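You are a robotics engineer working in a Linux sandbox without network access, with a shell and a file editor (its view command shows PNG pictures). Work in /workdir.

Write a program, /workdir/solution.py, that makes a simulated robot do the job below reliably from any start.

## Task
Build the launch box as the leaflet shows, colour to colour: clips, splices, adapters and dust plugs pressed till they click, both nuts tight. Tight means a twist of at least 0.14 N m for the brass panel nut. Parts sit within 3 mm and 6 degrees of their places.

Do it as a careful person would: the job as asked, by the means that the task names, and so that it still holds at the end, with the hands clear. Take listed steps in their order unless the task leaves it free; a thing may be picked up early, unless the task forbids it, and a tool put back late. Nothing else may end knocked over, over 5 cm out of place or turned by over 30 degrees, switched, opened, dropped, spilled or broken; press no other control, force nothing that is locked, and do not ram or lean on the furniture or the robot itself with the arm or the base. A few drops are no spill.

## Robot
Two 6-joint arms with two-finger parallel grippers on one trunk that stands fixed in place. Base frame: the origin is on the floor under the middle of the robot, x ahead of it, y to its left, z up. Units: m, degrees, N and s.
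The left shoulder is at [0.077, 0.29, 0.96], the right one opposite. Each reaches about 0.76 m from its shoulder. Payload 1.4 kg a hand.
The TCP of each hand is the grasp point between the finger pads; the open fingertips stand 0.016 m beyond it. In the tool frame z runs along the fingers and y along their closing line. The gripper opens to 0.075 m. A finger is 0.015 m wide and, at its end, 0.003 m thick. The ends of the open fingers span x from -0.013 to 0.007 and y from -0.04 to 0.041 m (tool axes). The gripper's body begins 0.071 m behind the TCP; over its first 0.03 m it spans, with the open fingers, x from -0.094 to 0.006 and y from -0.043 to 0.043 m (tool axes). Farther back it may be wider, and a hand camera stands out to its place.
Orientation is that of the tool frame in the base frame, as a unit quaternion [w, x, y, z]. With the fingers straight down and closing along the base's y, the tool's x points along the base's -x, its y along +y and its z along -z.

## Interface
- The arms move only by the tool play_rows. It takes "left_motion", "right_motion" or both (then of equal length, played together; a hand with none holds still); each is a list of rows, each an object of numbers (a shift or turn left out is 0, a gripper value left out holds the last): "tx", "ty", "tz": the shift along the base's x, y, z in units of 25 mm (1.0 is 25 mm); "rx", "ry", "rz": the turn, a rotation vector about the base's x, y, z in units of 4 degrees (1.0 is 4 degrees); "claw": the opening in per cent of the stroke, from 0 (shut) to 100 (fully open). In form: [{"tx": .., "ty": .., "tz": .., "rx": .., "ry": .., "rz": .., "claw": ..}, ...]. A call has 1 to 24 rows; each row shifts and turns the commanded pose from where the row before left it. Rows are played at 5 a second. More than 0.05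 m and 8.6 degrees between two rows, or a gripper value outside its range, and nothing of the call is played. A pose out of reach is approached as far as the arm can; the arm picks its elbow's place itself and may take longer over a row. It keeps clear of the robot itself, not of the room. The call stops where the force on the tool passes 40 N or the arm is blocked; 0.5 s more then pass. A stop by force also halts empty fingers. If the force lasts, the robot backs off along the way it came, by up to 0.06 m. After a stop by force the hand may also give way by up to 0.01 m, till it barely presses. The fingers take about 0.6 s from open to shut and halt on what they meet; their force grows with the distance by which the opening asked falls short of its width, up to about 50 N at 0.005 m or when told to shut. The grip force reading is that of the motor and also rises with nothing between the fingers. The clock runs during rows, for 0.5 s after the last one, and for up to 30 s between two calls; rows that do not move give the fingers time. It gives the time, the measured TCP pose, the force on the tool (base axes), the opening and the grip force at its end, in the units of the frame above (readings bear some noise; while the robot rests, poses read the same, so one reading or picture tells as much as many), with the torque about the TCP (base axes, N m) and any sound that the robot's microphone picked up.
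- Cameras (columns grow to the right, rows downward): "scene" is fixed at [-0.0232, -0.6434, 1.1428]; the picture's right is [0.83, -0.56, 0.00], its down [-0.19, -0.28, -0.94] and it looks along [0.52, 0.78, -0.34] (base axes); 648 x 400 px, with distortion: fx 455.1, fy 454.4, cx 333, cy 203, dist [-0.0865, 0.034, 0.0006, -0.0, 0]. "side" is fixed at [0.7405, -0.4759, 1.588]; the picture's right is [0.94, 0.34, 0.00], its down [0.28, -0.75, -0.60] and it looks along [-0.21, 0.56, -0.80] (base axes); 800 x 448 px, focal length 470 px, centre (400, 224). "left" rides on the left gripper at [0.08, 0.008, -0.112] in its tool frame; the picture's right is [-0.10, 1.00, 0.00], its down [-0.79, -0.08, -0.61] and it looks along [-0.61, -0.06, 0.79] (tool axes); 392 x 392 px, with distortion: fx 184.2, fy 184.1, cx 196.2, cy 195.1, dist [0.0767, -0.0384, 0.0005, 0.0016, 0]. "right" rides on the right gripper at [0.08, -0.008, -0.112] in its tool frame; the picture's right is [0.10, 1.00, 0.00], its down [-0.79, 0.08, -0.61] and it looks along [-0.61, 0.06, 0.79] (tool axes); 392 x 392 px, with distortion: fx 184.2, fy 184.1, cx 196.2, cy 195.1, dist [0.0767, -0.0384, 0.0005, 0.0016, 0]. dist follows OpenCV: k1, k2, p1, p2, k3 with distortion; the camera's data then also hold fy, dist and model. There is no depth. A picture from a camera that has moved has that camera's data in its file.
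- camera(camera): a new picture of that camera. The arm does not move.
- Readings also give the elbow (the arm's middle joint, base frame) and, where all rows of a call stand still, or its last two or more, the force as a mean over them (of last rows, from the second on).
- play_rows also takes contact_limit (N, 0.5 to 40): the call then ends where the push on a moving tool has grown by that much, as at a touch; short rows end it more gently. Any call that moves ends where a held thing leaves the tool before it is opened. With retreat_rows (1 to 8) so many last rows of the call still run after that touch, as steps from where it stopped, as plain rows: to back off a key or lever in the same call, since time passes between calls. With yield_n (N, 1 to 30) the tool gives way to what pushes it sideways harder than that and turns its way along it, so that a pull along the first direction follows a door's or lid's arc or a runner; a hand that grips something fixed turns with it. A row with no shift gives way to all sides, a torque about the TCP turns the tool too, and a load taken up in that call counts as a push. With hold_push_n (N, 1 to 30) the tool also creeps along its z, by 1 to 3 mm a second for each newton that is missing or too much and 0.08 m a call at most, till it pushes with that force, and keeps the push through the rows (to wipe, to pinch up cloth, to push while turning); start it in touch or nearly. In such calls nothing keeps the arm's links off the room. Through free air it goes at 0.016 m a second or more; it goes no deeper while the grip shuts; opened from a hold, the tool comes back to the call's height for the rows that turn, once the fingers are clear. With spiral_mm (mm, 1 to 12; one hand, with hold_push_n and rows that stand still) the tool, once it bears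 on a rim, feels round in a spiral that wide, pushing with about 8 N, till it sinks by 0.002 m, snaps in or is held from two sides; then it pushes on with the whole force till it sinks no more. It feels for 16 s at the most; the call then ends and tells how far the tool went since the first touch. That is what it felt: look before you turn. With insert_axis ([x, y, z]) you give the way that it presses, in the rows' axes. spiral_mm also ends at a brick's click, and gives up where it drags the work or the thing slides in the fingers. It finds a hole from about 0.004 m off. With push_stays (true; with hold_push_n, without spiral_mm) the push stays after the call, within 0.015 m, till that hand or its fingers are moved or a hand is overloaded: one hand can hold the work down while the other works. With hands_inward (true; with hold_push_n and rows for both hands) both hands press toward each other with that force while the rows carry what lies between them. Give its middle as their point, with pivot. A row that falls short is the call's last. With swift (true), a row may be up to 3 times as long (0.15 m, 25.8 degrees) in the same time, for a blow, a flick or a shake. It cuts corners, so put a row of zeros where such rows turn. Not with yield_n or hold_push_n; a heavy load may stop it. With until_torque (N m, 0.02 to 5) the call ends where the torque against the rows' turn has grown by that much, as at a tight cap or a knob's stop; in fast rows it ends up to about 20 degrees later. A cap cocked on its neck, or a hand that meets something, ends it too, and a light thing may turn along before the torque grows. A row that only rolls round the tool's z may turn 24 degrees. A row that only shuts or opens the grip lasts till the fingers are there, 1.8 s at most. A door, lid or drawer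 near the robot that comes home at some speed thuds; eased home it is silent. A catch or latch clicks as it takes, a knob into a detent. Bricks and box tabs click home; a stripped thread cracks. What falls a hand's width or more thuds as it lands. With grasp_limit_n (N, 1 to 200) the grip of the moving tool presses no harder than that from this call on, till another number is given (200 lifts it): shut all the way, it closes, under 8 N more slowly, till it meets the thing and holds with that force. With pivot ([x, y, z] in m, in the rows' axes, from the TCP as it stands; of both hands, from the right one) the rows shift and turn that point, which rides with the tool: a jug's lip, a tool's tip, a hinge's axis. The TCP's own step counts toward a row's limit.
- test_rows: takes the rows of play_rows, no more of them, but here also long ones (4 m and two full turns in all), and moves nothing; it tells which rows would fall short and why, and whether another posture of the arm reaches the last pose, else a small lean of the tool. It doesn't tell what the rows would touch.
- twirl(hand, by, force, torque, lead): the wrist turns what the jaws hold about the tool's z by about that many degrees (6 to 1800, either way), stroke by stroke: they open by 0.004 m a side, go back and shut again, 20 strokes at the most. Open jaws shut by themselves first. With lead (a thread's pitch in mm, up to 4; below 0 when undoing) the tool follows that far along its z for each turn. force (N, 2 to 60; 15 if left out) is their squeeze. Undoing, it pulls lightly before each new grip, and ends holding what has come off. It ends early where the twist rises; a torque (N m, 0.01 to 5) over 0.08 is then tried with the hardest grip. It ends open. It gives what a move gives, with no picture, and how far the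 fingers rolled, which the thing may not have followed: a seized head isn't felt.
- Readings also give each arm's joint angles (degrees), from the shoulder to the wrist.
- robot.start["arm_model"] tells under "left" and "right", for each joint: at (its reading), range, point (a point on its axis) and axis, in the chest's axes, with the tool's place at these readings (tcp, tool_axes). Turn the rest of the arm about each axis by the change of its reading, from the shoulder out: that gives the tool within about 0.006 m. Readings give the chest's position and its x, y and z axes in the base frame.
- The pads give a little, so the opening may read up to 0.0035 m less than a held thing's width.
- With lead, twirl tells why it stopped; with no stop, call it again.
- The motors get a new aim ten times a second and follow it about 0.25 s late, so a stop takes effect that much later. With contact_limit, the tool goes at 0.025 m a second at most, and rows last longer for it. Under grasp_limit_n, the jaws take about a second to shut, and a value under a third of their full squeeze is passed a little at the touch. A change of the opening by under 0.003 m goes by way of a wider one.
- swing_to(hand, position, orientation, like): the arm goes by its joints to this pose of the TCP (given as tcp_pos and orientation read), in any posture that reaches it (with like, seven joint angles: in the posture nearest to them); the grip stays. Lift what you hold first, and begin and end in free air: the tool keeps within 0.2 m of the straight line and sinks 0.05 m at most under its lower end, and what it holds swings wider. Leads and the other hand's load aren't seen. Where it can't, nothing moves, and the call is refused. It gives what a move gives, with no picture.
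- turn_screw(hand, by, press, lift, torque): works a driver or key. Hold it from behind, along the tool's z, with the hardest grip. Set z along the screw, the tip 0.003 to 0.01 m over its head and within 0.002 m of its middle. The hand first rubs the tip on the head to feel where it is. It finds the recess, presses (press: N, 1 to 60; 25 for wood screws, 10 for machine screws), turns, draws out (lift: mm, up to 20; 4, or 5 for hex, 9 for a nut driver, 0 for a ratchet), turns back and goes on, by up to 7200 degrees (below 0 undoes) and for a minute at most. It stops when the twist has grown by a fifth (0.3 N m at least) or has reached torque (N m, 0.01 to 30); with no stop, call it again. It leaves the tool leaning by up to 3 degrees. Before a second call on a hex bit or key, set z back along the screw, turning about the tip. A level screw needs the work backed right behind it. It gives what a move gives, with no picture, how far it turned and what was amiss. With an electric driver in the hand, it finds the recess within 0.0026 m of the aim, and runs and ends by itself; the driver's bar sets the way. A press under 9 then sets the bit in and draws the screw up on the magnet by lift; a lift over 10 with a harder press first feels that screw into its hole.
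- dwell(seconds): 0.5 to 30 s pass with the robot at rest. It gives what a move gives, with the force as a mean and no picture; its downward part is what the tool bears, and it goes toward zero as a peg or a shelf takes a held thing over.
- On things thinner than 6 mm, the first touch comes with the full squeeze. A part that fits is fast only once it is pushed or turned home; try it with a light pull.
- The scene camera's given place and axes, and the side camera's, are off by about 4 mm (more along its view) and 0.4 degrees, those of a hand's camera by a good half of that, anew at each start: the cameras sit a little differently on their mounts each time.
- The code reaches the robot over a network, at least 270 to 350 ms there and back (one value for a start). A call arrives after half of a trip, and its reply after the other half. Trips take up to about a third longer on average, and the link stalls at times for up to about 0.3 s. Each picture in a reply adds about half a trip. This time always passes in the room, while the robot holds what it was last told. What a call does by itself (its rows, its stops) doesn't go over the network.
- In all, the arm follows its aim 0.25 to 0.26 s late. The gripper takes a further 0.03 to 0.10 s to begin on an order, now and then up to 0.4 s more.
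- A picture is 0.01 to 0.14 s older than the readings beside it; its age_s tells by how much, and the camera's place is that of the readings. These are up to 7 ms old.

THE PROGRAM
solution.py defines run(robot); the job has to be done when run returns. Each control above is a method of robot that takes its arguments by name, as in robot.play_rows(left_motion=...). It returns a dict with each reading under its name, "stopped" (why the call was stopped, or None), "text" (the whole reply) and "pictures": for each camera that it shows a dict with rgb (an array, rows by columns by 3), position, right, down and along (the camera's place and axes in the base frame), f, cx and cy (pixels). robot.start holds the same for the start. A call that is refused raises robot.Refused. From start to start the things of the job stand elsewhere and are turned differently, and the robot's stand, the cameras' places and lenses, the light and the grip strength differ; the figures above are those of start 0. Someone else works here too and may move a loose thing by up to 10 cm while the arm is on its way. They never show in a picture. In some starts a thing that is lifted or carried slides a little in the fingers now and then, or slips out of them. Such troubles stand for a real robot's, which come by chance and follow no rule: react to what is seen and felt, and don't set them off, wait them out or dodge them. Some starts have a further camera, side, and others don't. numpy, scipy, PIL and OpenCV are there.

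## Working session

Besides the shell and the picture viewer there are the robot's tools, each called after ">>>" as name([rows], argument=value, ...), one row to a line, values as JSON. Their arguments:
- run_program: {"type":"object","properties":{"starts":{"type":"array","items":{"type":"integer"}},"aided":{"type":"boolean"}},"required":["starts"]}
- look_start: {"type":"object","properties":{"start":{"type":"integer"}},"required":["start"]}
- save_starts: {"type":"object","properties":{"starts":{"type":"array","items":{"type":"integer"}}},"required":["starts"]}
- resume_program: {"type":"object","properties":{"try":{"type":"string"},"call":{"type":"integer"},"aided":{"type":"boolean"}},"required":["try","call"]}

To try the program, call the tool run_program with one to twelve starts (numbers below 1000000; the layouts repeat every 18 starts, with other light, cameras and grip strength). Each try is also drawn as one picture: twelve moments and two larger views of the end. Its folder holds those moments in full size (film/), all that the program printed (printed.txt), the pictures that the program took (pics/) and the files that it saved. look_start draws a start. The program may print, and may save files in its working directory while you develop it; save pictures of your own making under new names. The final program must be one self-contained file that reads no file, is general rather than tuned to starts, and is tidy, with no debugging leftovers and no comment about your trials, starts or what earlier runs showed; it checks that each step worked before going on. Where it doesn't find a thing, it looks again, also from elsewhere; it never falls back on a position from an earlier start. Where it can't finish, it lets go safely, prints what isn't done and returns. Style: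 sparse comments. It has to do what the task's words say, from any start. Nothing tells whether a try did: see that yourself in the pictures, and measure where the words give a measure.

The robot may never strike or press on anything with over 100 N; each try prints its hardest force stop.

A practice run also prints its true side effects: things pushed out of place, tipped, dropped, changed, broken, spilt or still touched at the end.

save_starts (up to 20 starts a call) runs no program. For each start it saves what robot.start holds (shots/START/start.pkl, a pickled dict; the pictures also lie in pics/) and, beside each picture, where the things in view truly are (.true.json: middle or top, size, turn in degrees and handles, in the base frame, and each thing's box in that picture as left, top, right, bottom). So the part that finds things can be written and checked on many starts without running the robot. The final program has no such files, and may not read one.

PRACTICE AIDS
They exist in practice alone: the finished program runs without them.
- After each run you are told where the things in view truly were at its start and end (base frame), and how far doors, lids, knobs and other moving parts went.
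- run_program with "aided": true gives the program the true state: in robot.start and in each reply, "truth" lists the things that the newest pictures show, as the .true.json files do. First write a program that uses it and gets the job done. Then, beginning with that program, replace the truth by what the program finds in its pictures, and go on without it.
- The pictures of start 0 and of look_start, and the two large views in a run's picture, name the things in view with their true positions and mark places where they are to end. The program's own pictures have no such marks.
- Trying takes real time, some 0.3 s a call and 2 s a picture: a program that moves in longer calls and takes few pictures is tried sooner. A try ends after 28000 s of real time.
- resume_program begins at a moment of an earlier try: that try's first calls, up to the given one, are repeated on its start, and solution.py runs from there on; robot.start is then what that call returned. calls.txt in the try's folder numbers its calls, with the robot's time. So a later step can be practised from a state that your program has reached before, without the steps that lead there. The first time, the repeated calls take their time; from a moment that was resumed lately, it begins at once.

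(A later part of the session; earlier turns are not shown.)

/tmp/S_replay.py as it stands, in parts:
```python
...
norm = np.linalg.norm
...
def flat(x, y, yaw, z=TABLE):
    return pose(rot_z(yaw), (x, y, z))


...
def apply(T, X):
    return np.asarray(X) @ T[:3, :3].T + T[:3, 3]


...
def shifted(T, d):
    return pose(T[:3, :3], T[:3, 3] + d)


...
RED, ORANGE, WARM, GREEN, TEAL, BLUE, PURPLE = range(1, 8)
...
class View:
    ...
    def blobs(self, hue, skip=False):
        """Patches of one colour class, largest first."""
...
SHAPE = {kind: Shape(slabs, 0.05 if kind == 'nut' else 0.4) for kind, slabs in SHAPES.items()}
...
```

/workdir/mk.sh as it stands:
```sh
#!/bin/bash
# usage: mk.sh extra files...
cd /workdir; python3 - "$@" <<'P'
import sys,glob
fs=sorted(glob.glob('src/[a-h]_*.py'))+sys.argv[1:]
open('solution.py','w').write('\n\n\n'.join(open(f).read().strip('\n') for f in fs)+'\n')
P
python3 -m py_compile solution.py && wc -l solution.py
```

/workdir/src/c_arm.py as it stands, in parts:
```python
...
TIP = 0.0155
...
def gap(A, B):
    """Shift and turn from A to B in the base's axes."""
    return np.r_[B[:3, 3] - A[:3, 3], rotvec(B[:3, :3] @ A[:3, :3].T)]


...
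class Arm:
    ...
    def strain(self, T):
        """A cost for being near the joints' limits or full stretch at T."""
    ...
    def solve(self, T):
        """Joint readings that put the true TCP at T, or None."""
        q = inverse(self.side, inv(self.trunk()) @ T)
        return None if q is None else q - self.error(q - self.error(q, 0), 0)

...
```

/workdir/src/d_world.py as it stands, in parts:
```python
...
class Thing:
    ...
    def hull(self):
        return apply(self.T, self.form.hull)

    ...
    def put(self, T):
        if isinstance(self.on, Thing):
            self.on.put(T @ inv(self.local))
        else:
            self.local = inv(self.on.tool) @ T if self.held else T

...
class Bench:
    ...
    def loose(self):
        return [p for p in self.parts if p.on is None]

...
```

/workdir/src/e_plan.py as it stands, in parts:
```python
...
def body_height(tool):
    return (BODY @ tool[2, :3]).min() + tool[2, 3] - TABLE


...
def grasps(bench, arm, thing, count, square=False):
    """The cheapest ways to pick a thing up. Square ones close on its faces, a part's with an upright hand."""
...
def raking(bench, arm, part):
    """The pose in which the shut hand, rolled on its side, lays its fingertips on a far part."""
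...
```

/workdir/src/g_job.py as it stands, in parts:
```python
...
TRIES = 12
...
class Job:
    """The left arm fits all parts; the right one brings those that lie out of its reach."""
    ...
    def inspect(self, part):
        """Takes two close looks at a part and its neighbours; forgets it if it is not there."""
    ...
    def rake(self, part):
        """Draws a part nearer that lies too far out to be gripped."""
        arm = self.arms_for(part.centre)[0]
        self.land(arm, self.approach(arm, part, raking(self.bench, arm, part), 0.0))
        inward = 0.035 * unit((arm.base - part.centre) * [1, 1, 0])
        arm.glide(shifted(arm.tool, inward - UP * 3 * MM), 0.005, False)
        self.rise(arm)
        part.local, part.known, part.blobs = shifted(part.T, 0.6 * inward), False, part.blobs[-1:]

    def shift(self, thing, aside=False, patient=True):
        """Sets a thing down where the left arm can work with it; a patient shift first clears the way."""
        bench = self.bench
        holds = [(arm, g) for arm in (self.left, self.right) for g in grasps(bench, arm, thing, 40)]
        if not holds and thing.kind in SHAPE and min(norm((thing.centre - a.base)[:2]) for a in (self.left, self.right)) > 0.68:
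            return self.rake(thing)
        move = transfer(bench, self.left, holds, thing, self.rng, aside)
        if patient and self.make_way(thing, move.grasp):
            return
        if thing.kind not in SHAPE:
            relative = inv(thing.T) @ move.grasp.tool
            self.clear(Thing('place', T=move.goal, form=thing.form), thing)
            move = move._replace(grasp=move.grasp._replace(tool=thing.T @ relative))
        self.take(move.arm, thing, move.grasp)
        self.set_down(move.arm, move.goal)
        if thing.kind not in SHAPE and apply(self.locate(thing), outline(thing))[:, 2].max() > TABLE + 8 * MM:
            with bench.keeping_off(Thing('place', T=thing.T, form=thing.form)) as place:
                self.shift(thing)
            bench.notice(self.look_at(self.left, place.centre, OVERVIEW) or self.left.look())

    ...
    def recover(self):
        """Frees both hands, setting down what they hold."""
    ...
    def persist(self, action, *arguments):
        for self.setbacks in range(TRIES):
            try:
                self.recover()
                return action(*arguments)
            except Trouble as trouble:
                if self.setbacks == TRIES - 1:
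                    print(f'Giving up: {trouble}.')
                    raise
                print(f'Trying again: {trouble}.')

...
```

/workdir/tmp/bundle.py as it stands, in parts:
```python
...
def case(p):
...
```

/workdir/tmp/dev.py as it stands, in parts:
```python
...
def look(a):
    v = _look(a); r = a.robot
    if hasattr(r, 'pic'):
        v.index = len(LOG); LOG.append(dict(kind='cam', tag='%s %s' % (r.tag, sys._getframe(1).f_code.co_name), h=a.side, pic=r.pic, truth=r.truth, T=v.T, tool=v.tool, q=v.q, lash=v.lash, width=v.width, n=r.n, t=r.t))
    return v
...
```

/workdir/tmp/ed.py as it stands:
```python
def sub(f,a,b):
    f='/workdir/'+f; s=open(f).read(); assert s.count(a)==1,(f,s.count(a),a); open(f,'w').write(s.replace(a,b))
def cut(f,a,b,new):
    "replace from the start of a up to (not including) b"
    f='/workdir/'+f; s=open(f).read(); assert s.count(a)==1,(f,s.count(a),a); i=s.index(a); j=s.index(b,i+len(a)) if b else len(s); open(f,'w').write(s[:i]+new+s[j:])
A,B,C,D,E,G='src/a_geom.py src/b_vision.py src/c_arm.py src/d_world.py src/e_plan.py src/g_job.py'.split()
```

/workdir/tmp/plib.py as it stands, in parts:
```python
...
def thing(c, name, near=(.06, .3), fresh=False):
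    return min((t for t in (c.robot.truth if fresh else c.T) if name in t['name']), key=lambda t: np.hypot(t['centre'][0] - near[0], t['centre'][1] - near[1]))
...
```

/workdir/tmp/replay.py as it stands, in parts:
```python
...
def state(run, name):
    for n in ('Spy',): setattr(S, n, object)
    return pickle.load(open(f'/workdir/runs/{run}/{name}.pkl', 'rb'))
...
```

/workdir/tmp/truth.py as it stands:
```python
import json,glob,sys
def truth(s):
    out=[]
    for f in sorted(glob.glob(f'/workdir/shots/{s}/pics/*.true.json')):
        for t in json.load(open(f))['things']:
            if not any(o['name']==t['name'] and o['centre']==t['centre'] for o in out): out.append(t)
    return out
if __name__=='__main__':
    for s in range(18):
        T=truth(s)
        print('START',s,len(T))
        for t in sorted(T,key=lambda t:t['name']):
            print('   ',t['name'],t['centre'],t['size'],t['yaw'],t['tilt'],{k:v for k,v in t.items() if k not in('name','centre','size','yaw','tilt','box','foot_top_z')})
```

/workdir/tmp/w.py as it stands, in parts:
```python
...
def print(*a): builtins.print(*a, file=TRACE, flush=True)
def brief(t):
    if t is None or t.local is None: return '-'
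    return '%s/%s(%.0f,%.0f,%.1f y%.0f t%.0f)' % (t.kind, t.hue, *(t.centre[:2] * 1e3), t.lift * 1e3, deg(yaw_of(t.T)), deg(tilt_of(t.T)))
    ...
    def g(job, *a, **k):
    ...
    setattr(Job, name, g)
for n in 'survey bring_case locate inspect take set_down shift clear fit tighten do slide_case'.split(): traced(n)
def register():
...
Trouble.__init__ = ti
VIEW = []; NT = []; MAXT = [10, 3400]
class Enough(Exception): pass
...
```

```bash
cd /workdir/tmp; cat > e2.py <<'E'
from ed import *
sub(G,'''        for self.setbacks in range(TRIES):
            try:
''','''        for attempt in range(TRIES):
            self.setbacks = attempt
            try:
''')
sub(G,"if self.setbacks == TRIES - 1:","if attempt == TRIES - 1:")
E
python3 e2.py; sed -i "s/tighten do slide_case'/tighten do slide_case rake'/; s/MAXT = \[10, 3400\]/MAXT = [16, 3800]/" w.py
cat > plan_rake.py <<'E'
def PLAN(job):
    job.persist(job.survey); b = job.bench
    far = lambda p: min(norm((p.centre - a.base)[:2]) for a in (job.left, job.right))
    for part in sorted(b.loose, key=far)[::-1][:2]:
        hue, c = part.hue, part.centre
        print('FAR', brief(part), far(part))
        for k in range(3):
            try:
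                job.recover()
                part = min([p for p in b.loose if p.hue == hue], key=lambda p: norm(p.centre - c))
                if not job.inspect(part): continue
                print('   reach %.3f' % far(part), 'best', [min([g.cost for g in grasps(b, a, part, 3)], default=None) for a in (job.left, job.right)])
                if far(part) < 0.69 or k == 2: break
                job.rake(part); job.active.look()
            except Trouble as t: print('Trouble', t)
_land = Job.land
def land(job, arm, goal):
    out = _land(job, arm, goal); print('         land', out, (gap(goal, arm.tool)[:3] * 1e3), 'F', arm.force); arm.look(); return out
Job.land = land
_rise = Job.rise
def rise(job, arm, *a):
    print('         rise from', apply(arm.tool, [0, 0, TIP]) * 1e3, 'F', arm.force); arm.look(); _rise(job, arm, *a)
Job.rise = rise
E
cd ..; ./mk.sh tmp/dev.py tmp/w.py tmp/plan_rake.py; cd tmp; cat > t94.py <<'E'
from replay import *
import time
job=state('033_start45','tr_1276'); b=job.bench
p=[p for p in b.loose if p.hue==WARM][0]; p.failed=[]
for T in (p.T, state('033_start45','st_1294').bench.loose[-1].T):
  p.local=T
  for arm in (job.left,job.right):
    t=time.process_time(); g=grasps(b,arm,p,40); print(len(g),time.process_time()-t)
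    try:
        T=raking(b,arm,p); print(arm.side,'pitch %.0f'%np.degrees(np.arccos(-T[2,2])),'strain %.1f low %.1f'%(arm.strain(T),body_height(T)*1e3),'tip-part',((apply(T,[0,0,TIP])-p.T[:3,3])*1e3).round(1),np.degrees(arm.solve(T)).round(0))
    except Trouble as t: print(t)
E
python3 t94.py
```

```text
2749 solution.py
10 0.126602636
left pitch 62 strain 1.8 low 14.6 tip-part [11.  -4.8 17.5] [-20.  87.  38.  -7.   4. -86.]
0 0.12662144600000003
right pitch 64 strain 3.3 low 12.5 tip-part [ 8.2  3.8 18.7] [21. 91. 31. -5. -2. 87.]
0 0.10648604299999986
left pitch 60 strain 2.9 low 11.2 tip-part [13.9  5.4  3.1] [-18.  90.  32.  -2.   4. -86.]
0 0.00025260999999998646
the plug lies out of reach
```

>>> run_program(starts=[63,54,55,65,81,70], aided=true)

```text
start 63: the program ran to its end; ended at 246 s after 150 calls; force stops 0; side effects: none; picture: runs/034_start63/film.png
truly, at the start (base frame, m): launch case middle [0.552, 0.17, 0.769], turned -91.0 degrees; yellow launch spool middle [0.514, 0.467, 0.753], turned -14.0 degrees; orange launch spool middle [0.414, 0.471, 0.753], turned -16.0 degrees; port panel middle [0.742, 0.483, 0.754], turned -91.0 degrees; hub clip middle [0.639, 0.336, 0.746], turned 86.0 degrees; hub clip middle [0.701, 0.243, 0.746], turned 23.0 degrees; mechanical splice middle [0.697, 0.271, 0.743], turned -36.0 degrees; mechanical splice middle [0.451, 0.23, 0.743], turned -103.0 degrees; brass panel nut middle [0.415, -0.066, 0.749], turned -17.0 degrees; brass panel nut middle [0.468, 0.005, 0.749], turned -102.0 degrees; blue panel adapter middle [0.398, -0.017, 0.753], turned 25.0 degrees; blue dust plug middle [0.658, 0.128, 0.75], turned -91.0 degrees; green panel adapter middle [0.397, -0.18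, 0.753], turned -52.0 degrees; green dust plug middle [0.731, -0.085, 0.75], turned -109.0 degrees; beige panel adapter middle [0.671, -0.117, 0.753], turned -170.0 degrees; beige dust plug middle [0.727, 0.005, 0.75], turned 53.0 degrees
truly, at the end (base frame, m): launch case middle [0.552, 0.17, 0.769], turned -91.0 degrees; yellow launch spool middle [0.514, 0.467, 0.753], turned -14.0 degrees; orange launch spool middle [0.414, 0.471, 0.753], turned -16.0 degrees; port panel middle [0.742, 0.483, 0.754], turned -91.0 degrees; hub clip middle [0.639, 0.336, 0.746], turned 86.0 degrees; hub clip middle [0.701, 0.243, 0.746], turned 23.0 degrees; mechanical splice middle [0.697, 0.271, 0.743], turned -36.0 degrees; mechanical splice middle [0.451, 0.23, 0.743], turned -103.0 degrees; brass panel nut middle [0.415, -0.066, 0.749], turned -17.0 degrees; brass panel nut middle [0.468, 0.005, 0.749], turned -102.0 degrees; blue panel adapter middle [0.398, -0.017, 0.753], turned 25.0 degrees; blue dust plug middle [0.658, 0.128, 0.75], turned -91.0 degrees; green panel adapter middle [0.397, -0.18, 0.753], turned -52.0 degrees; green dust plug middle [0.713, -0.084, 0.745], turned -98.0 degrees; beige panel adapter middle [0.671, -0.117, 0.753], turned -170.0 degrees; beige dust plug middle [0.715, 0.014, 0.745], turned 55.0 degrees
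troubles 1 last

start 54: the program ran to its end; ended at 211 s after 122 calls; force stops 0; side effects: none; picture: runs/034_start54/film.png
truly, at the start (base frame, m): launch case middle [0.587, 0.083, 0.769], turned -80.0 degrees; yellow launch spool middle [0.39, 0.32, 0.753], turned 154.0 degrees; orange launch spool middle [0.405, 0.473, 0.753], turned -49.0 degrees; port panel middle [0.585, 0.349, 0.754], turned -135.0 degrees; hub clip middle [0.38, 0.238, 0.746], turned 68.0 degrees; hub clip middle [0.39, 0.155, 0.746], turned -101.0 degrees; mechanical splice middle [0.399, -0.186, 0.743], turned 56.0 degrees; mechanical splice middle [0.444, 0.084, 0.743], turned 27.0 degrees; brass panel nut middle [0.469, -0.077, 0.749], turned -30.0 degrees; brass panel nut middle [0.392, -0.131, 0.749], turned -114.0 degrees; blue panel adapter middle [0.708, -0.074, 0.753], turned 51.0 degrees; blue dust plug middle [0.393, 0.051, 0.75], turned -171.0 degrees; green panel adapter middle [0.471, 0.137, 0.753], turned 31.0 degrees; green dust plug middle [0.417, -0.323, 0.75], turned 64.0 degrees; beige panel adapter middle [0.7, 0.007, 0.753], turned 86.0 degrees; beige dust plug middle [0.655, -0.247, 0.75], turned 67.0 degrees
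truly, at the end (base frame, m): launch case middle [0.587, 0.083, 0.769], turned -80.0 degrees; yellow launch spool middle [0.39, 0.32, 0.753], turned 154.0 degrees; orange launch spool middle [0.405, 0.473, 0.753], turned -49.0 degrees; port panel middle [0.585, 0.349, 0.754], turned -135.0 degrees; hub clip middle [0.38, 0.238, 0.746], turned 68.0 degrees; hub clip middle [0.39, 0.155, 0.746], turned -101.0 degrees; mechanical splice middle [0.399, -0.186, 0.743], turned 56.0 degrees; mechanical splice middle [0.444, 0.084, 0.743], turned 27.0 degrees; brass panel nut middle [0.469, -0.077, 0.749], turned -30.0 degrees; brass panel nut middle [0.392, -0.131, 0.749], turned -114.0 degrees; blue panel adapter middle [0.695, -0.086, 0.751], turned 34.0 degrees; blue dust plug middle [0.393, 0.051, 0.75], turned -171.0 degrees; green panel adapter middle [0.471, 0.137, 0.753], turned 31.0 degrees; green dust plug middle [0.417, -0.323, 0.75], turned 64.0 degrees; beige panel adapter middle [0.7, 0.007, 0.753], turned 86.0 degrees; beige dust plug middle [0.655, -0.247, 0.75], turned 67.0 degrees
troubles 0 last

start 55: the program ran to its end; ended at 146 s after 83 calls; force stops 0; side effects: none; picture: runs/034_start55/film.png
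truly, at the start (base frame, m): launch case middle [0.562, 0.121, 0.769], turned 5.0 degrees; yellow launch spool middle [0.547, 0.462, 0.753], turned -111.0 degrees; orange launch spool middle [0.362, 0.275, 0.753], turned -56.0 degrees; port panel middle [0.527, 0.296, 0.754], turned -176.0 degrees; hub clip middle [0.428, 0.423, 0.746], turned 132.0 degrees; hub clip middle [0.41, -0.25, 0.746], turned 173.0 degrees; mechanical splice middle [0.339, -0.022, 0.743], turned -53.0 degrees; mechanical splice middle [0.369, -0.16, 0.743], turned 84.0 degrees; brass panel nut middle [0.406, 0.138, 0.749], turned 123.0 degrees; brass panel nut middle [0.668, -0.1, 0.749], turned -178.0 degrees; blue panel adapter middle [0.593, -0.229, 0.753], turned 48.0 degrees; blue dust plug middle [0.426, -0.163, 0.756], turned 89.0 degrees; green panel adapter middle [0.606, -0.058, 0.753], turned 171.0 degrees; green dust plug middle [0.32, -0.119, 0.75], turned 140.0 degrees; beige panel adapter middle [0.674, -0.019, 0.753], turned -133.0 degrees; beige dust plug middle [0.412, -0.292, 0.75], turned -34.0 degrees
truly, at the end (base frame, m): launch case middle [0.562, 0.121, 0.769], turned 5.0 degrees; yellow launch spool middle [0.547, 0.462, 0.753], turned -111.0 degrees; orange launch spool middle [0.362, 0.275, 0.753], turned -56.0 degrees; port panel middle [0.527, 0.296, 0.754], turned -176.0 degrees; hub clip middle [0.428, 0.423, 0.746], turned 132.0 degrees; hub clip middle [0.41, -0.25, 0.746], turned 173.0 degrees; mechanical splice middle [0.339, -0.022, 0.743], turned -53.0 degrees; mechanical splice middle [0.369, -0.16, 0.743], turned 84.0 degrees; brass panel nut middle [0.406, 0.138, 0.749], turned 123.0 degrees; brass panel nut middle [0.668, -0.1, 0.749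], turned -178.0 degrees; blue panel adapter middle [0.593, -0.229, 0.753], turned 48.0 degrees; blue dust plug middle [0.426, -0.163, 0.756], turned 89.0 degrees; green panel adapter middle [0.606, -0.058, 0.753], turned 171.0 degrees; green dust plug middle [0.32, -0.119, 0.75], turned 140.0 degrees; beige panel adapter middle [0.674, -0.019, 0.753], turned -133.0 degrees; beige dust plug middle [0.412, -0.292, 0.75], turned -34.0 degrees
troubles 0 last

start 65: the program ran to its end; ended at 180 s after 97 calls; force stops 0; side effects: none; picture: runs/034_start65/film.png
truly, at the start (base frame, m): launch case middle [0.555, 0.11, 0.769], turned -90.0 degrees; yellow launch spool middle [0.445, 0.325, 0.753], turned 44.0 degrees; orange launch spool middle [0.458, 0.443, 0.753], turned -75.0 degrees; port panel middle [0.605, 0.369, 0.754], turned 92.0 degrees; hub clip middle [0.451, -0.103, 0.746], turned -180.0 degrees; hub clip middle [0.71, 0.063, 0.746], turned -91.0 degrees; mechanical splice middle [0.416, 0.238, 0.743], turned 2.0 degrees; mechanical splice middle [0.445, 0.103, 0.743], turned 133.0 degrees; brass panel nut middle [0.4, 0.14, 0.749], turned -2.0 degrees; brass panel nut middle [0.478, -0.251, 0.749], turned -60.0 degrees; blue panel adapter middle [0.682, -0.08, 0.753], turned 31.0 degrees; blue dust plug middle [0.368, -0.166, 0.75], turned 40.0 degrees; green panel adapter middle [0.689, 0.115, 0.753], turned 119.0 degrees; green dust plug middle [0.699, -0.124, 0.75], turned -5.0 degrees; beige panel adapter middle [0.467, -0.194, 0.753], turned -19.0 degrees; beige dust plug middle [0.434, -0.043, 0.75], turned 4.0 degrees
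truly, at the end (base frame, m): launch case middle [0.555, 0.11, 0.769], turned -90.0 degrees; yellow launch spool middle [0.445, 0.325, 0.753], turned 44.0 degrees; orange launch spool middle [0.458, 0.443, 0.753], turned -75.0 degrees; port panel middle [0.605, 0.369, 0.754], turned 92.0 degrees; hub clip middle [0.451, -0.103, 0.746], turned -180.0 degrees; hub clip middle [0.71, 0.063, 0.746], turned -91.0 degrees; mechanical splice middle [0.416, 0.238, 0.743], turned 2.0 degrees; mechanical splice middle [0.445, 0.103, 0.743], turned 133.0 degrees; brass panel nut middle [0.4, 0.14, 0.749], turned -2.0 degrees; brass panel nut middle [0.478, -0.251, 0.749], turned -60.0 degrees; blue panel adapter middle [0.682, -0.08, 0.753], turned 31.0 degrees; blue dust plug middle [0.368, -0.166, 0.75], turned 40.0 degrees; green panel adapter middle [0.689, 0.115, 0.753], turned 119.0 degrees; green dust plug middle [0.699, -0.124, 0.75], turned -5.0 degrees; beige panel adapter middle [0.467, -0.194, 0.753], turned -19.0 degrees; beige dust plug middle [0.434, -0.043, 0.75], turned 4.0 degrees
troubles 0 last

start 81: the program ran to its end; ended at 271 s after 169 calls; force stops 0; side effects: none; picture: runs/034_start81/film.png
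truly, at the start (base frame, m): launch case middle [0.552, 0.169, 0.769], turned -91.0 degrees; yellow launch spool middle [0.514, 0.467, 0.753], turned -14.0 degrees; orange launch spool middle [0.414, 0.471, 0.753], turned -16.0 degrees; port panel middle [0.742, 0.482, 0.754], turned -91.0 degrees; hub clip middle [0.639, 0.336, 0.746], turned 86.0 degrees; hub clip middle [0.701, 0.243, 0.746], turned 23.0 degrees; mechanical splice middle [0.697, 0.271, 0.743], turned -36.0 degrees; mechanical splice middle [0.451, 0.23, 0.743], turned -103.0 degrees; brass panel nut middle [0.415, -0.066, 0.749], turned -17.0 degrees; brass panel nut middle [0.468, 0.005, 0.749], turned -102.0 degrees; blue panel adapter middle [0.398, -0.017, 0.753], turned 25.0 degrees; blue dust plug middle [0.658, 0.128, 0.75], turned -91.0 degrees; green panel adapter middle [0.397, -0.18, 0.753], turned -52.0 degrees; green dust plug middle [0.731, -0.085, 0.75], turned -109.0 degrees; beige panel adapter middle [0.671, -0.117, 0.753], turned -170.0 degrees; beige dust plug middle [0.727, 0.005, 0.75], turned 53.0 degrees
truly, at the end (base frame, m): launch case middle [0.552, 0.169, 0.769], turned -91.0 degrees; yellow launch spool middle [0.514, 0.467, 0.753], turned -14.0 degrees; orange launch spool middle [0.414, 0.471, 0.753], turned -16.0 degrees; port panel middle [0.742, 0.482, 0.754], turned -91.0 degrees; hub clip middle [0.639, 0.336, 0.746], turned 86.0 degrees; hub clip middle [0.701, 0.243, 0.746], turned 23.0 degrees; mechanical splice middle [0.697, 0.271, 0.743], turned -36.0 degrees; mechanical splice middle [0.451, 0.23, 0.743], turned -103.0 degrees; brass panel nut middle [0.415, -0.066, 0.749], turned -17.0 degrees; brass panel nut middle [0.468, 0.005, 0.749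], turned -102.0 degrees; blue panel adapter middle [0.398, -0.017, 0.753], turned 25.0 degrees; blue dust plug middle [0.658, 0.128, 0.75], turned -91.0 degrees; green panel adapter middle [0.397, -0.18, 0.753], turned -52.0 degrees; green dust plug middle [0.713, -0.084, 0.745], turned -99.0 degrees; beige panel adapter middle [0.671, -0.117, 0.753], turned -170.0 degrees; beige dust plug middle [0.715, 0.014, 0.745], turned 53.0 degrees
troubles 1 last

start 70: the program ran to its end; ended at 152 s after 88 calls; force stops 0; side effects: none; picture: runs/034_start70/film.png
truly, at the start (base frame, m): launch case middle [0.631, 0.036, 0.769], turned -78.0 degrees; yellow launch spool middle [0.436, 0.132, 0.753], turned 2.0 degrees; orange launch spool middle [0.419, 0.431, 0.753], turned -77.0 degrees; port panel middle [0.615, 0.263, 0.754], turned -171.0 degrees; hub clip middle [0.381, 0.228, 0.746], turned -62.0 degrees; hub clip middle [0.464, 0.067, 0.746], turned -34.0 degrees; mechanical splice middle [0.511, 0.125, 0.743], turned 129.0 degrees; mechanical splice middle [0.635, -0.173, 0.743], turned 109.0 degrees; brass panel nut middle [0.73, -0.178, 0.749], turned 74.0 degrees; brass panel nut middle [0.487, -0.025, 0.749], turned -9.0 degrees; blue panel adapter middle [0.432, -0.078, 0.753], turned 59.0 degrees; blue dust plug middle [0.58, -0.322, 0.75], turned 77.0 degrees; green panel adapter middle [0.414, -0.145, 0.753], turned 40.0 degrees; green dust plug middle [0.414, 0.071, 0.75], turned 79.0 degrees; beige panel adapter middle [0.547, -0.345, 0.753], turned 67.0 degrees; beige dust plug middle [0.374, -0.223, 0.75], turned -96.0 degrees
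truly, at the end (base frame, m): launch case middle [0.631, 0.036, 0.769], turned -78.0 degrees; yellow launch spool middle [0.436, 0.132, 0.753], turned 2.0 degrees; orange launch spool middle [0.419, 0.431, 0.753], turned -77.0 degrees; port panel middle [0.615, 0.263, 0.754], turned -171.0 degrees; hub clip middle [0.381, 0.228, 0.746], turned -62.0 degrees; hub clip middle [0.464, 0.067, 0.746], turned -34.0 degrees; mechanical splice middle [0.511, 0.125, 0.743], turned 129.0 degrees; mechanical splice middle [0.635, -0.173, 0.743], turned 109.0 degrees; brass panel nut middle [0.73, -0.178, 0.749], turned 74.0 degrees; brass panel nut middle [0.487, -0.025, 0.749], turned -9.0 degrees; blue panel adapter middle [0.432, -0.078, 0.753], turned 59.0 degrees; blue dust plug middle [0.58, -0.322, 0.75], turned 77.0 degrees; green panel adapter middle [0.414, -0.145, 0.753], turned 40.0 degrees; green dust plug middle [0.414, 0.071, 0.75], turned 79.0 degrees; beige panel adapter middle [0.547, -0.345, 0.753], turned 67.0 degrees; beige dust plug middle [0.374, -0.223, 0.75], turned -96.0 degrees
troubles 0 last
```

```bash
cd /workdir/runs; for s in 63 81 54 55 65 70; do echo "== $s"; sed -n '/FAR/,$p' 034_start$s/trace.txt | cut -c1-150; done
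```

```text
== 63
FAR plug/3(732,10,-0.9 y0 t0) 0.7316564618694741
  129 #74 inspect plug/3(732,10,-0.9 y0 t0)
           -> True plug/3(730,9,0.0 y57 t0)
   reach 0.731 best [None, None]
  149 #81 rake plug/3(730,9,0.0 y57 t0)
         land True [ 0.04 -0.32  1.18] F [-2.1  1.   2.4]
         rise from [707.44  18.32 753.93] F [ 9.9 -3.9 -3.5]
  170 #98 inspect plug/3(710,19,-0.3 y54 t0)
           -> True plug/3(719,18,0.0 y55 t103)
   reach 0.716 best [np.float64(24.352962875019447), None]
  175 #102 rake plug/3(719,18,0.0 y55 t103)
Trouble the plug lies out of reach
         rise from [654.11  29.77 806.32] F [-3.4  1.6 -0.8]
  181 #106 inspect plug/3(719,18,0.0 y55 t103)
           -> True plug/3(721,17,0.0 y54 t103)
   reach 0.719 best [np.float64(26.872676540405433), None]
FAR plug/4(735,-81,0.0 y0 t0) 0.7093983910012744
         rise from [667.86  25.93 823.9 ] F [-1.2  0.4 -0.5]
  190 #114 inspect plug/4(735,-81,0.0 y0 t0)
           -> True plug/4(741,-80,0.0 y73 t0)
   reach 0.716 best [None, np.float64(20.89656550402975)]
  215 #127 rake plug/4(741,-80,0.0 y73 t0)
         land True [0.25 0.77 0.94] F [-15.   -4.    4.4]
         rise from [710.32 -88.67 755.27] F [12.8  4.3 -4.8]
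  233 #142 inspect plug/4(716,-87,-0.5 y71 t0)
           -> False plug/4(677,-98,27.2 y0 t0)
  240 #146 inspect plug/4(711,-91,-0.1 y0 t0)
           -> True plug/4(716,-82,0.0 y82 t103)
   reach 0.691 best [None, np.float64(15.85111929736352)]
END t 245 calls 150 cpu 19 pics 60
== 81
FAR plug/3(731,10,-0.0 y0 t0) 0.7307142027427227
  156 #94 inspect plug/3(731,10,-0.0 y0 t0)
           -> True plug/3(730,9,0.0 y55 t0)
   reach 0.731 best [None, None]
  178 #103 rake plug/3(730,9,0.0 y55 t0)
         land True [ 1.02 -0.66  3.73] F [ 3.1 -1.2  0.5]
         rise from [709.6   19.69 755.95] F [ 8.6 -3.8 -4.3]
  196 #117 inspect plug/3(711,19,-0.2 y54 t0)
           -> True plug/3(714,21,0.0 y54 t103)
   reach 0.711 best [np.float64(20.956897205434732), None]
  201 #121 rake plug/3(714,21,0.0 y54 t103)
Trouble the plug lies out of reach
         rise from [656.97  30.56 809.79] F [ 2.4 -1.1  0.1]
  207 #125 inspect plug/3(714,21,0.0 y54 t103)
           -> True plug/3(716,19,0.0 y53 t103)
   reach 0.714 best [np.float64(21.38897535192533), None]
FAR plug/4(734,-80,1.2 y0 t0) 0.7089342079056975
         rise from [666.43   6.19 827.72] F [ 1.2  1.  -0.1]
  234 #140 inspect plug/4(734,-80,1.2 y0 t0)
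           -> True plug/4(737,-80,0.0 y70 t0)
   reach 0.712 best [None, np.float64(14.788502511241674)]
  238 #144 rake plug/4(737,-80,0.0 y70 t0)
         land True [0.36 0.91 3.62] F [-4.6 -0.6  2.4]
         rise from [712.82 -85.6  757.55] F [10.7  4.3 -3.4]
  259 #161 inspect plug/4(714,-87,-0.1 y71 t0)
           -> False plug/4(681,-95,24.2 y0 t0)
  265 #165 inspect plug/4(712,-88,-0.1 y0 t0)
           -> True plug/4(716,-81,0.0 y82 t103)
   reach 0.691 best [None, np.float64(15.514611064799848)]
END t 270 calls 169 cpu 19 pics 65
== 54
FAR plug/3(708,6,7.4 y0 t0) 0.7109837503535039
  140 #82 inspect plug/3(708,6,7.4 y0 t0)
           -> False plug/3(708,6,7.4 y0 t0)
  140 #82 inspect nut/3(472,-78,1.2 y0 t0)
           -> True nut/3(474,-77,0.0 y-2 t0)
   reach 0.471 best [np.float64(0.9392996491934098), np.float64(0.27397365855530714)]
FAR adapter/6(712,-75,-0.2 y0 t0) 0.6901072201208083
         rise from [ 463.22 -102.09  829.92] F [ 2.6 -1.7  0.3]
  165 #93 inspect adapter/6(712,-75,-0.2 y0 t0)
           -> True adapter/6(714,-73,0.0 y53 t0)
   reach 0.692 best [None, np.float64(6.385315847677601)]
  185 #102 rake adapter/6(714,-73,0.0 y53 t0)
         land True [0.47 3.32 4.34] F [-0.3  0.1  2.2]
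         rise from [690.21 -78.86 763.01] F [ 7.5  2.5 -3.7]
  205 #118 inspect adapter/6(691,-81,-0.3 y59 t0)
           -> True adapter/6(699,-87,0.0 y-146 t69)
   reach 0.673 best [None, np.float64(2.7319470975679447)]
END t 210 calls 122 cpu 13 pics 49
== 55
FAR adapter/3(679,-21,-1.2 y0 t0) 0.6788631436598788
  126 #75 inspect adapter/3(679,-21,-1.2 y0 t0)
           -> True adapter/3(680,-21,0.0 y48 t0)
   reach 0.680 best [np.float64(9.580631558850198), np.float64(3.2506316019452384)]
FAR nut/3(672,-102,0.6 y0 t0) 0.6430997472469522
  137 #79 inspect nut/3(672,-102,0.6 y0 t0)
           -> True nut/3(670,-103,0.0 y23 t0)
   reach 0.641 best [None, np.float64(1.93441637487805)]
END t 145 calls 83 cpu 12 pics 39
== 65
FAR clip/1(706,77,0.5 y0 t0) 0.6837635125280491
  143 #85 inspect clip/1(706,77,0.5 y0 t0)
           -> True clip/1(707,76,0.0 y7 t0)
   reach 0.685 best [None, None]
FAR plug/4(698,-111,0.7 y0 t0) 0.6652340743886311
  163 #92 inspect plug/4(698,-111,0.7 y0 t0)
           -> True plug/4(701,-109,0.0 y-2 t0)
   reach 0.669 best [None, np.float64(3.4254079509023425)]
END t 179 calls 97 cpu 14 pics 42
== 70
FAR nut/3(722,-181,1.3 y0 t0) 0.6720489807043843
  132 #76 inspect nut/3(722,-181,1.3 y0 t0)
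           -> True nut/3(725,-180,0.0 y-2 t0)
   reach 0.675 best [None, np.float64(2.998054902960359)]
FAR plug/5(650,-260,0.9 y0 t0) 0.5913494890363113
         rise from [ 688.54 -219.92  825.13] F [ 1.6 -0.1  0.6]
  147 #84 inspect plug/5(650,-260,0.9 y0 t0)
           -> True plug/5(651,-260,0.0 y100 t0)
   reach 0.593 best [None, np.float64(2.845051753852601)]
END t 151 calls 88 cpu 12 pics 42
```

```bash
cd /workdir/tmp; ls ../runs/034_start63/*.pkl; cat > t95.py <<'E'
from replay import *
import glob,os
f=glob.glob('/workdir/runs/034_start63/tr_*.pkl')[0]
job=state('034_start63',os.path.basename(f)[:-4]); b=job.bench
p=min(b.loose,key=lambda p:norm(p.centre-[.719,.018,.74])); print(p.kind,p.centre,p.hull[:,2].max())
for k in range(2):
  arm=job.left
  try:
    T=raking(b,arm,p); print(arm.side,'pitch %.0f'%np.degrees(np.arccos(-T[2,2])),'strain %.1f low %.1f'%(arm.strain(T),body_height(T)*1e3),'tip-part',((apply(T,[0,0,TIP])-p.centre)*1e3).round(1),np.degrees(arm.solve(T)).round(0))
  except Trouble as t: print(t)
  print([round(g.cost,1) for g in grasps(b,arm,p,4)])
  b.case.local=flat(.45,.3,1.57)
E
python3 t95.py
```

```text
../runs/034_start63/log.pkl
../runs/034_start63/tr_102.pkl
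plug [0.72 0.02 0.75] 0.7507631862747178
the plug lies out of reach
[np.float64(24.4), np.float64(24.8)]
left pitch 56 strain 1.4 low 15.4 tip-part [11.  -4.7  2.9] [-19.  84.  41.  -1.   4. -85.]
[np.float64(12.1), np.float64(12.9), np.float64(13.3), np.float64(13.3)]
```

```bash
cd /workdir/runs; for f in 02[5-9]*/trace.txt 03[0-3]*/trace.txt; do awk -v f=$f '/ take /{k=$5; sub(/\/.*/,"",k); n++; t=$1} /Trying again.*(left the tool|slipped out)/{printf "%s %s take#%d t=%s | ", substr(f,1,11), k, n, t; c++} END{if(c) print "takes " n}' $f; done; cat 02[5-9]*/trace.txt 03[0-3]*/trace.txt | grep -c " take "; sed -n '/ take left spool/,/fit orange/p' 033_start37/trace.txt | cut -c1-140 | head -50
```

```text
027_start4/ case take#1 t=285 | 027_start4/ case take#1 t=285 | takes 15
027_start6/ splice take#6 t=518 | takes 8
027_start7/ splice take#5 t=534 | takes 12
031_start0/ spool take#5 t=464 | takes 14
031_start13 nut take#11 t=1110 | takes 26
031_start7/ splice take#6 t=616 | 031_start7/ nut take#15 t=1333 | takes 18
033_start37 spool take#3 t=266 | 033_start37 spool take#4 t=308 | 033_start37 case take#6 t=425 | 033_start37 case take#6 t=425 | takes 30
033_start38 plug take#28 t=2063 | takes 33
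033_start48 nut take#15 t=1266 | 033_start48 nut take#15 t=1266 | takes 35
033_start52 spool take#3 t=271 | takes 32
1141
  266 #165  take left spool/3(559,461,0.0 y-1 t0) G(c6.9 p0 o72)
            -> width 44.0 grip [ 0.14 -0.31  4.15  0.18 -0.21 -1.03]
  288 #182  fit yellow spool
  ! 183 play_rows stopped in row 1 (left hand): the held thing left the tool; the commanded pose is now the measured one []
Trying again: the left arm stopped: stopped in row 1 (left hand): the held thing left the tool; the commanded pose is now the measured one.
  296 #189 do yellow spool
  296 #189  bring_case 
  296 #189   locate case/None(401,482,0.0 y108 t0)
  299 #191  inspect spool/3(559,463,0.0 y-1 t0)
            -> True spool/3(549,460,0.0 y-5 t0)
  308 #197  take left spool/3(549,460,0.0 y-5 t0) G(c10.8 p0 o65)
            -> width 54.9 grip [-0.72  0.34  0.62 -0.14  0.45  0.32]
  330 #215  fit yellow spool
  ! 216 play_rows stopped in row 14 (left hand): the held thing left the tool; the commanded pose is now the measured one []
Trying again: the left arm stopped: stopped in row 14 (left hand): the held thing left the tool; the commanded pose is now the measured one.
  336 #218 do yellow spool
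  336 #218  bring_case 
  336 #218   locate case/None(418,486,0.0 y108 t0)
  339 #220  inspect spool/3(485,437,0.0 y-63 t0)
            -> False spool/3(485,437,0.0 y-63 t0)
  344 #222  inspect spool/3(520,442,-3.0 y0 t0)
            -> True spool/3(517,443,0.0 y1 t0)
  350 #226  take left spool/3(517,443,0.0 y1 t0) G(c6.5 p0 o72)
            -> width 58.2 grip [ 0.96  0.03 -1.36 -0.01  0.14 -1.39]
  377 #242  fit yellow spool
         slid 2.9 pic 75
            weak case 0.11 pic 75
Trying again: the case is not where it was.
  386 #246 set_down left 
  408 #260 do yellow spool
  408 #260  bring_case 
  408 #260   locate case/None(402,483,0.0 y108 t0)
            weak case 0.03 pic 77
            weak case 0.12 pic 78
            weak case 0.03 pic 79
            weak case 0.04 pic 80
            weak panel 0.05 pic 80
            weak panel 0.01 pic 81
  425 #272   shift case/None(532,39,0.0 y-118 t0)
  425 #272    clear place/None(411,486,0.0 y-69 t0) case/None(532,39,0.0 y-118 t0)
  425 #272    take left case/None(532,39,0.0 y-118 t0) G(c0.4 p0 o19)
Trying again: the case has slipped out.
  ! 290 play_rows stopped in row 1 (left hand): the held thing left the tool; the commanded pose is now the measured one []
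Trying again: the left arm stopped: stopped in row 1 (left hand): the held thing left the tool; the commanded pose is now the measured one.
  457 #295 do yellow spool
  457 #295  bring_case 
  457 #295   locate case/None(555,22,0.0 y-117 t0)
  461 #299   shift case/None(532,40,0.0 y-116 t0)
  461 #299    clear place/None(408,491,0.0 y-71 t0) case/None(532,40,0.0 y-116 t0)
  461 #299    take left case/None(532,40,0.0 y-116 t0) G(c0.4 p0 o19)
```

```bash
cd /workdir/tmp; cat > e3.py <<'E'
from ed import *
sub(G,'''        if not holds and thing.kind in SHAPE and min(norm((thing.centre - a.base)[:2]) for a in (self.left, self.right)) > 0.68:
            return self.rake(thing)
''','''        far = thing.kind in SHAPE and min(norm((thing.centre - arm.base)[:2]) for arm in (self.left, self.right)) > 0.69
        if far and all(g.cost > 24 and not g.blocker for _, g in holds):
            return self.rake(thing)
''')
sub(G,"        part.local, part.known, part.blobs = shifted(part.T, 0.6 * inward), False, part.blobs[-1:]\n","        part.put(shifted(part.T, 0.5 * inward))\n        part.failed = []\n")
E
python3 e3.py; cd ..; ./mk.sh tmp/dev.py tmp/w.py; export OMP_NUM_THREADS=1 OPENBLAS_NUM_THREADS=1; (cd /tmp/fake9; python3 /workdir/tmp/fake.py 9 > /tmp/f9.txt 2>&1) & (cd /tmp/fake6; python3 /workdir/tmp/fake.py 5 > /tmp/f6.txt 2>&1); wait; for f in /tmp/f9.txt /tmp/f6.txt; do grep -E "Trying|Giving|Not done|END|Traceback|Error|rake" $f | head -20; done; tail -3 /tmp/f9.txt | cut -c1-200
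```

```text
2726 solution.py
END t 1767 calls 1078 cpu 82 pics 317
END t 1758 calls 1030 cpu 79 pics 295
END t 1767 calls 1078 cpu 82 pics 317
troubles 0 last teal dust plug
FAKE 9 sim 1767 real 82 pics 317 fitted 17 tight [True, True] hits []
```

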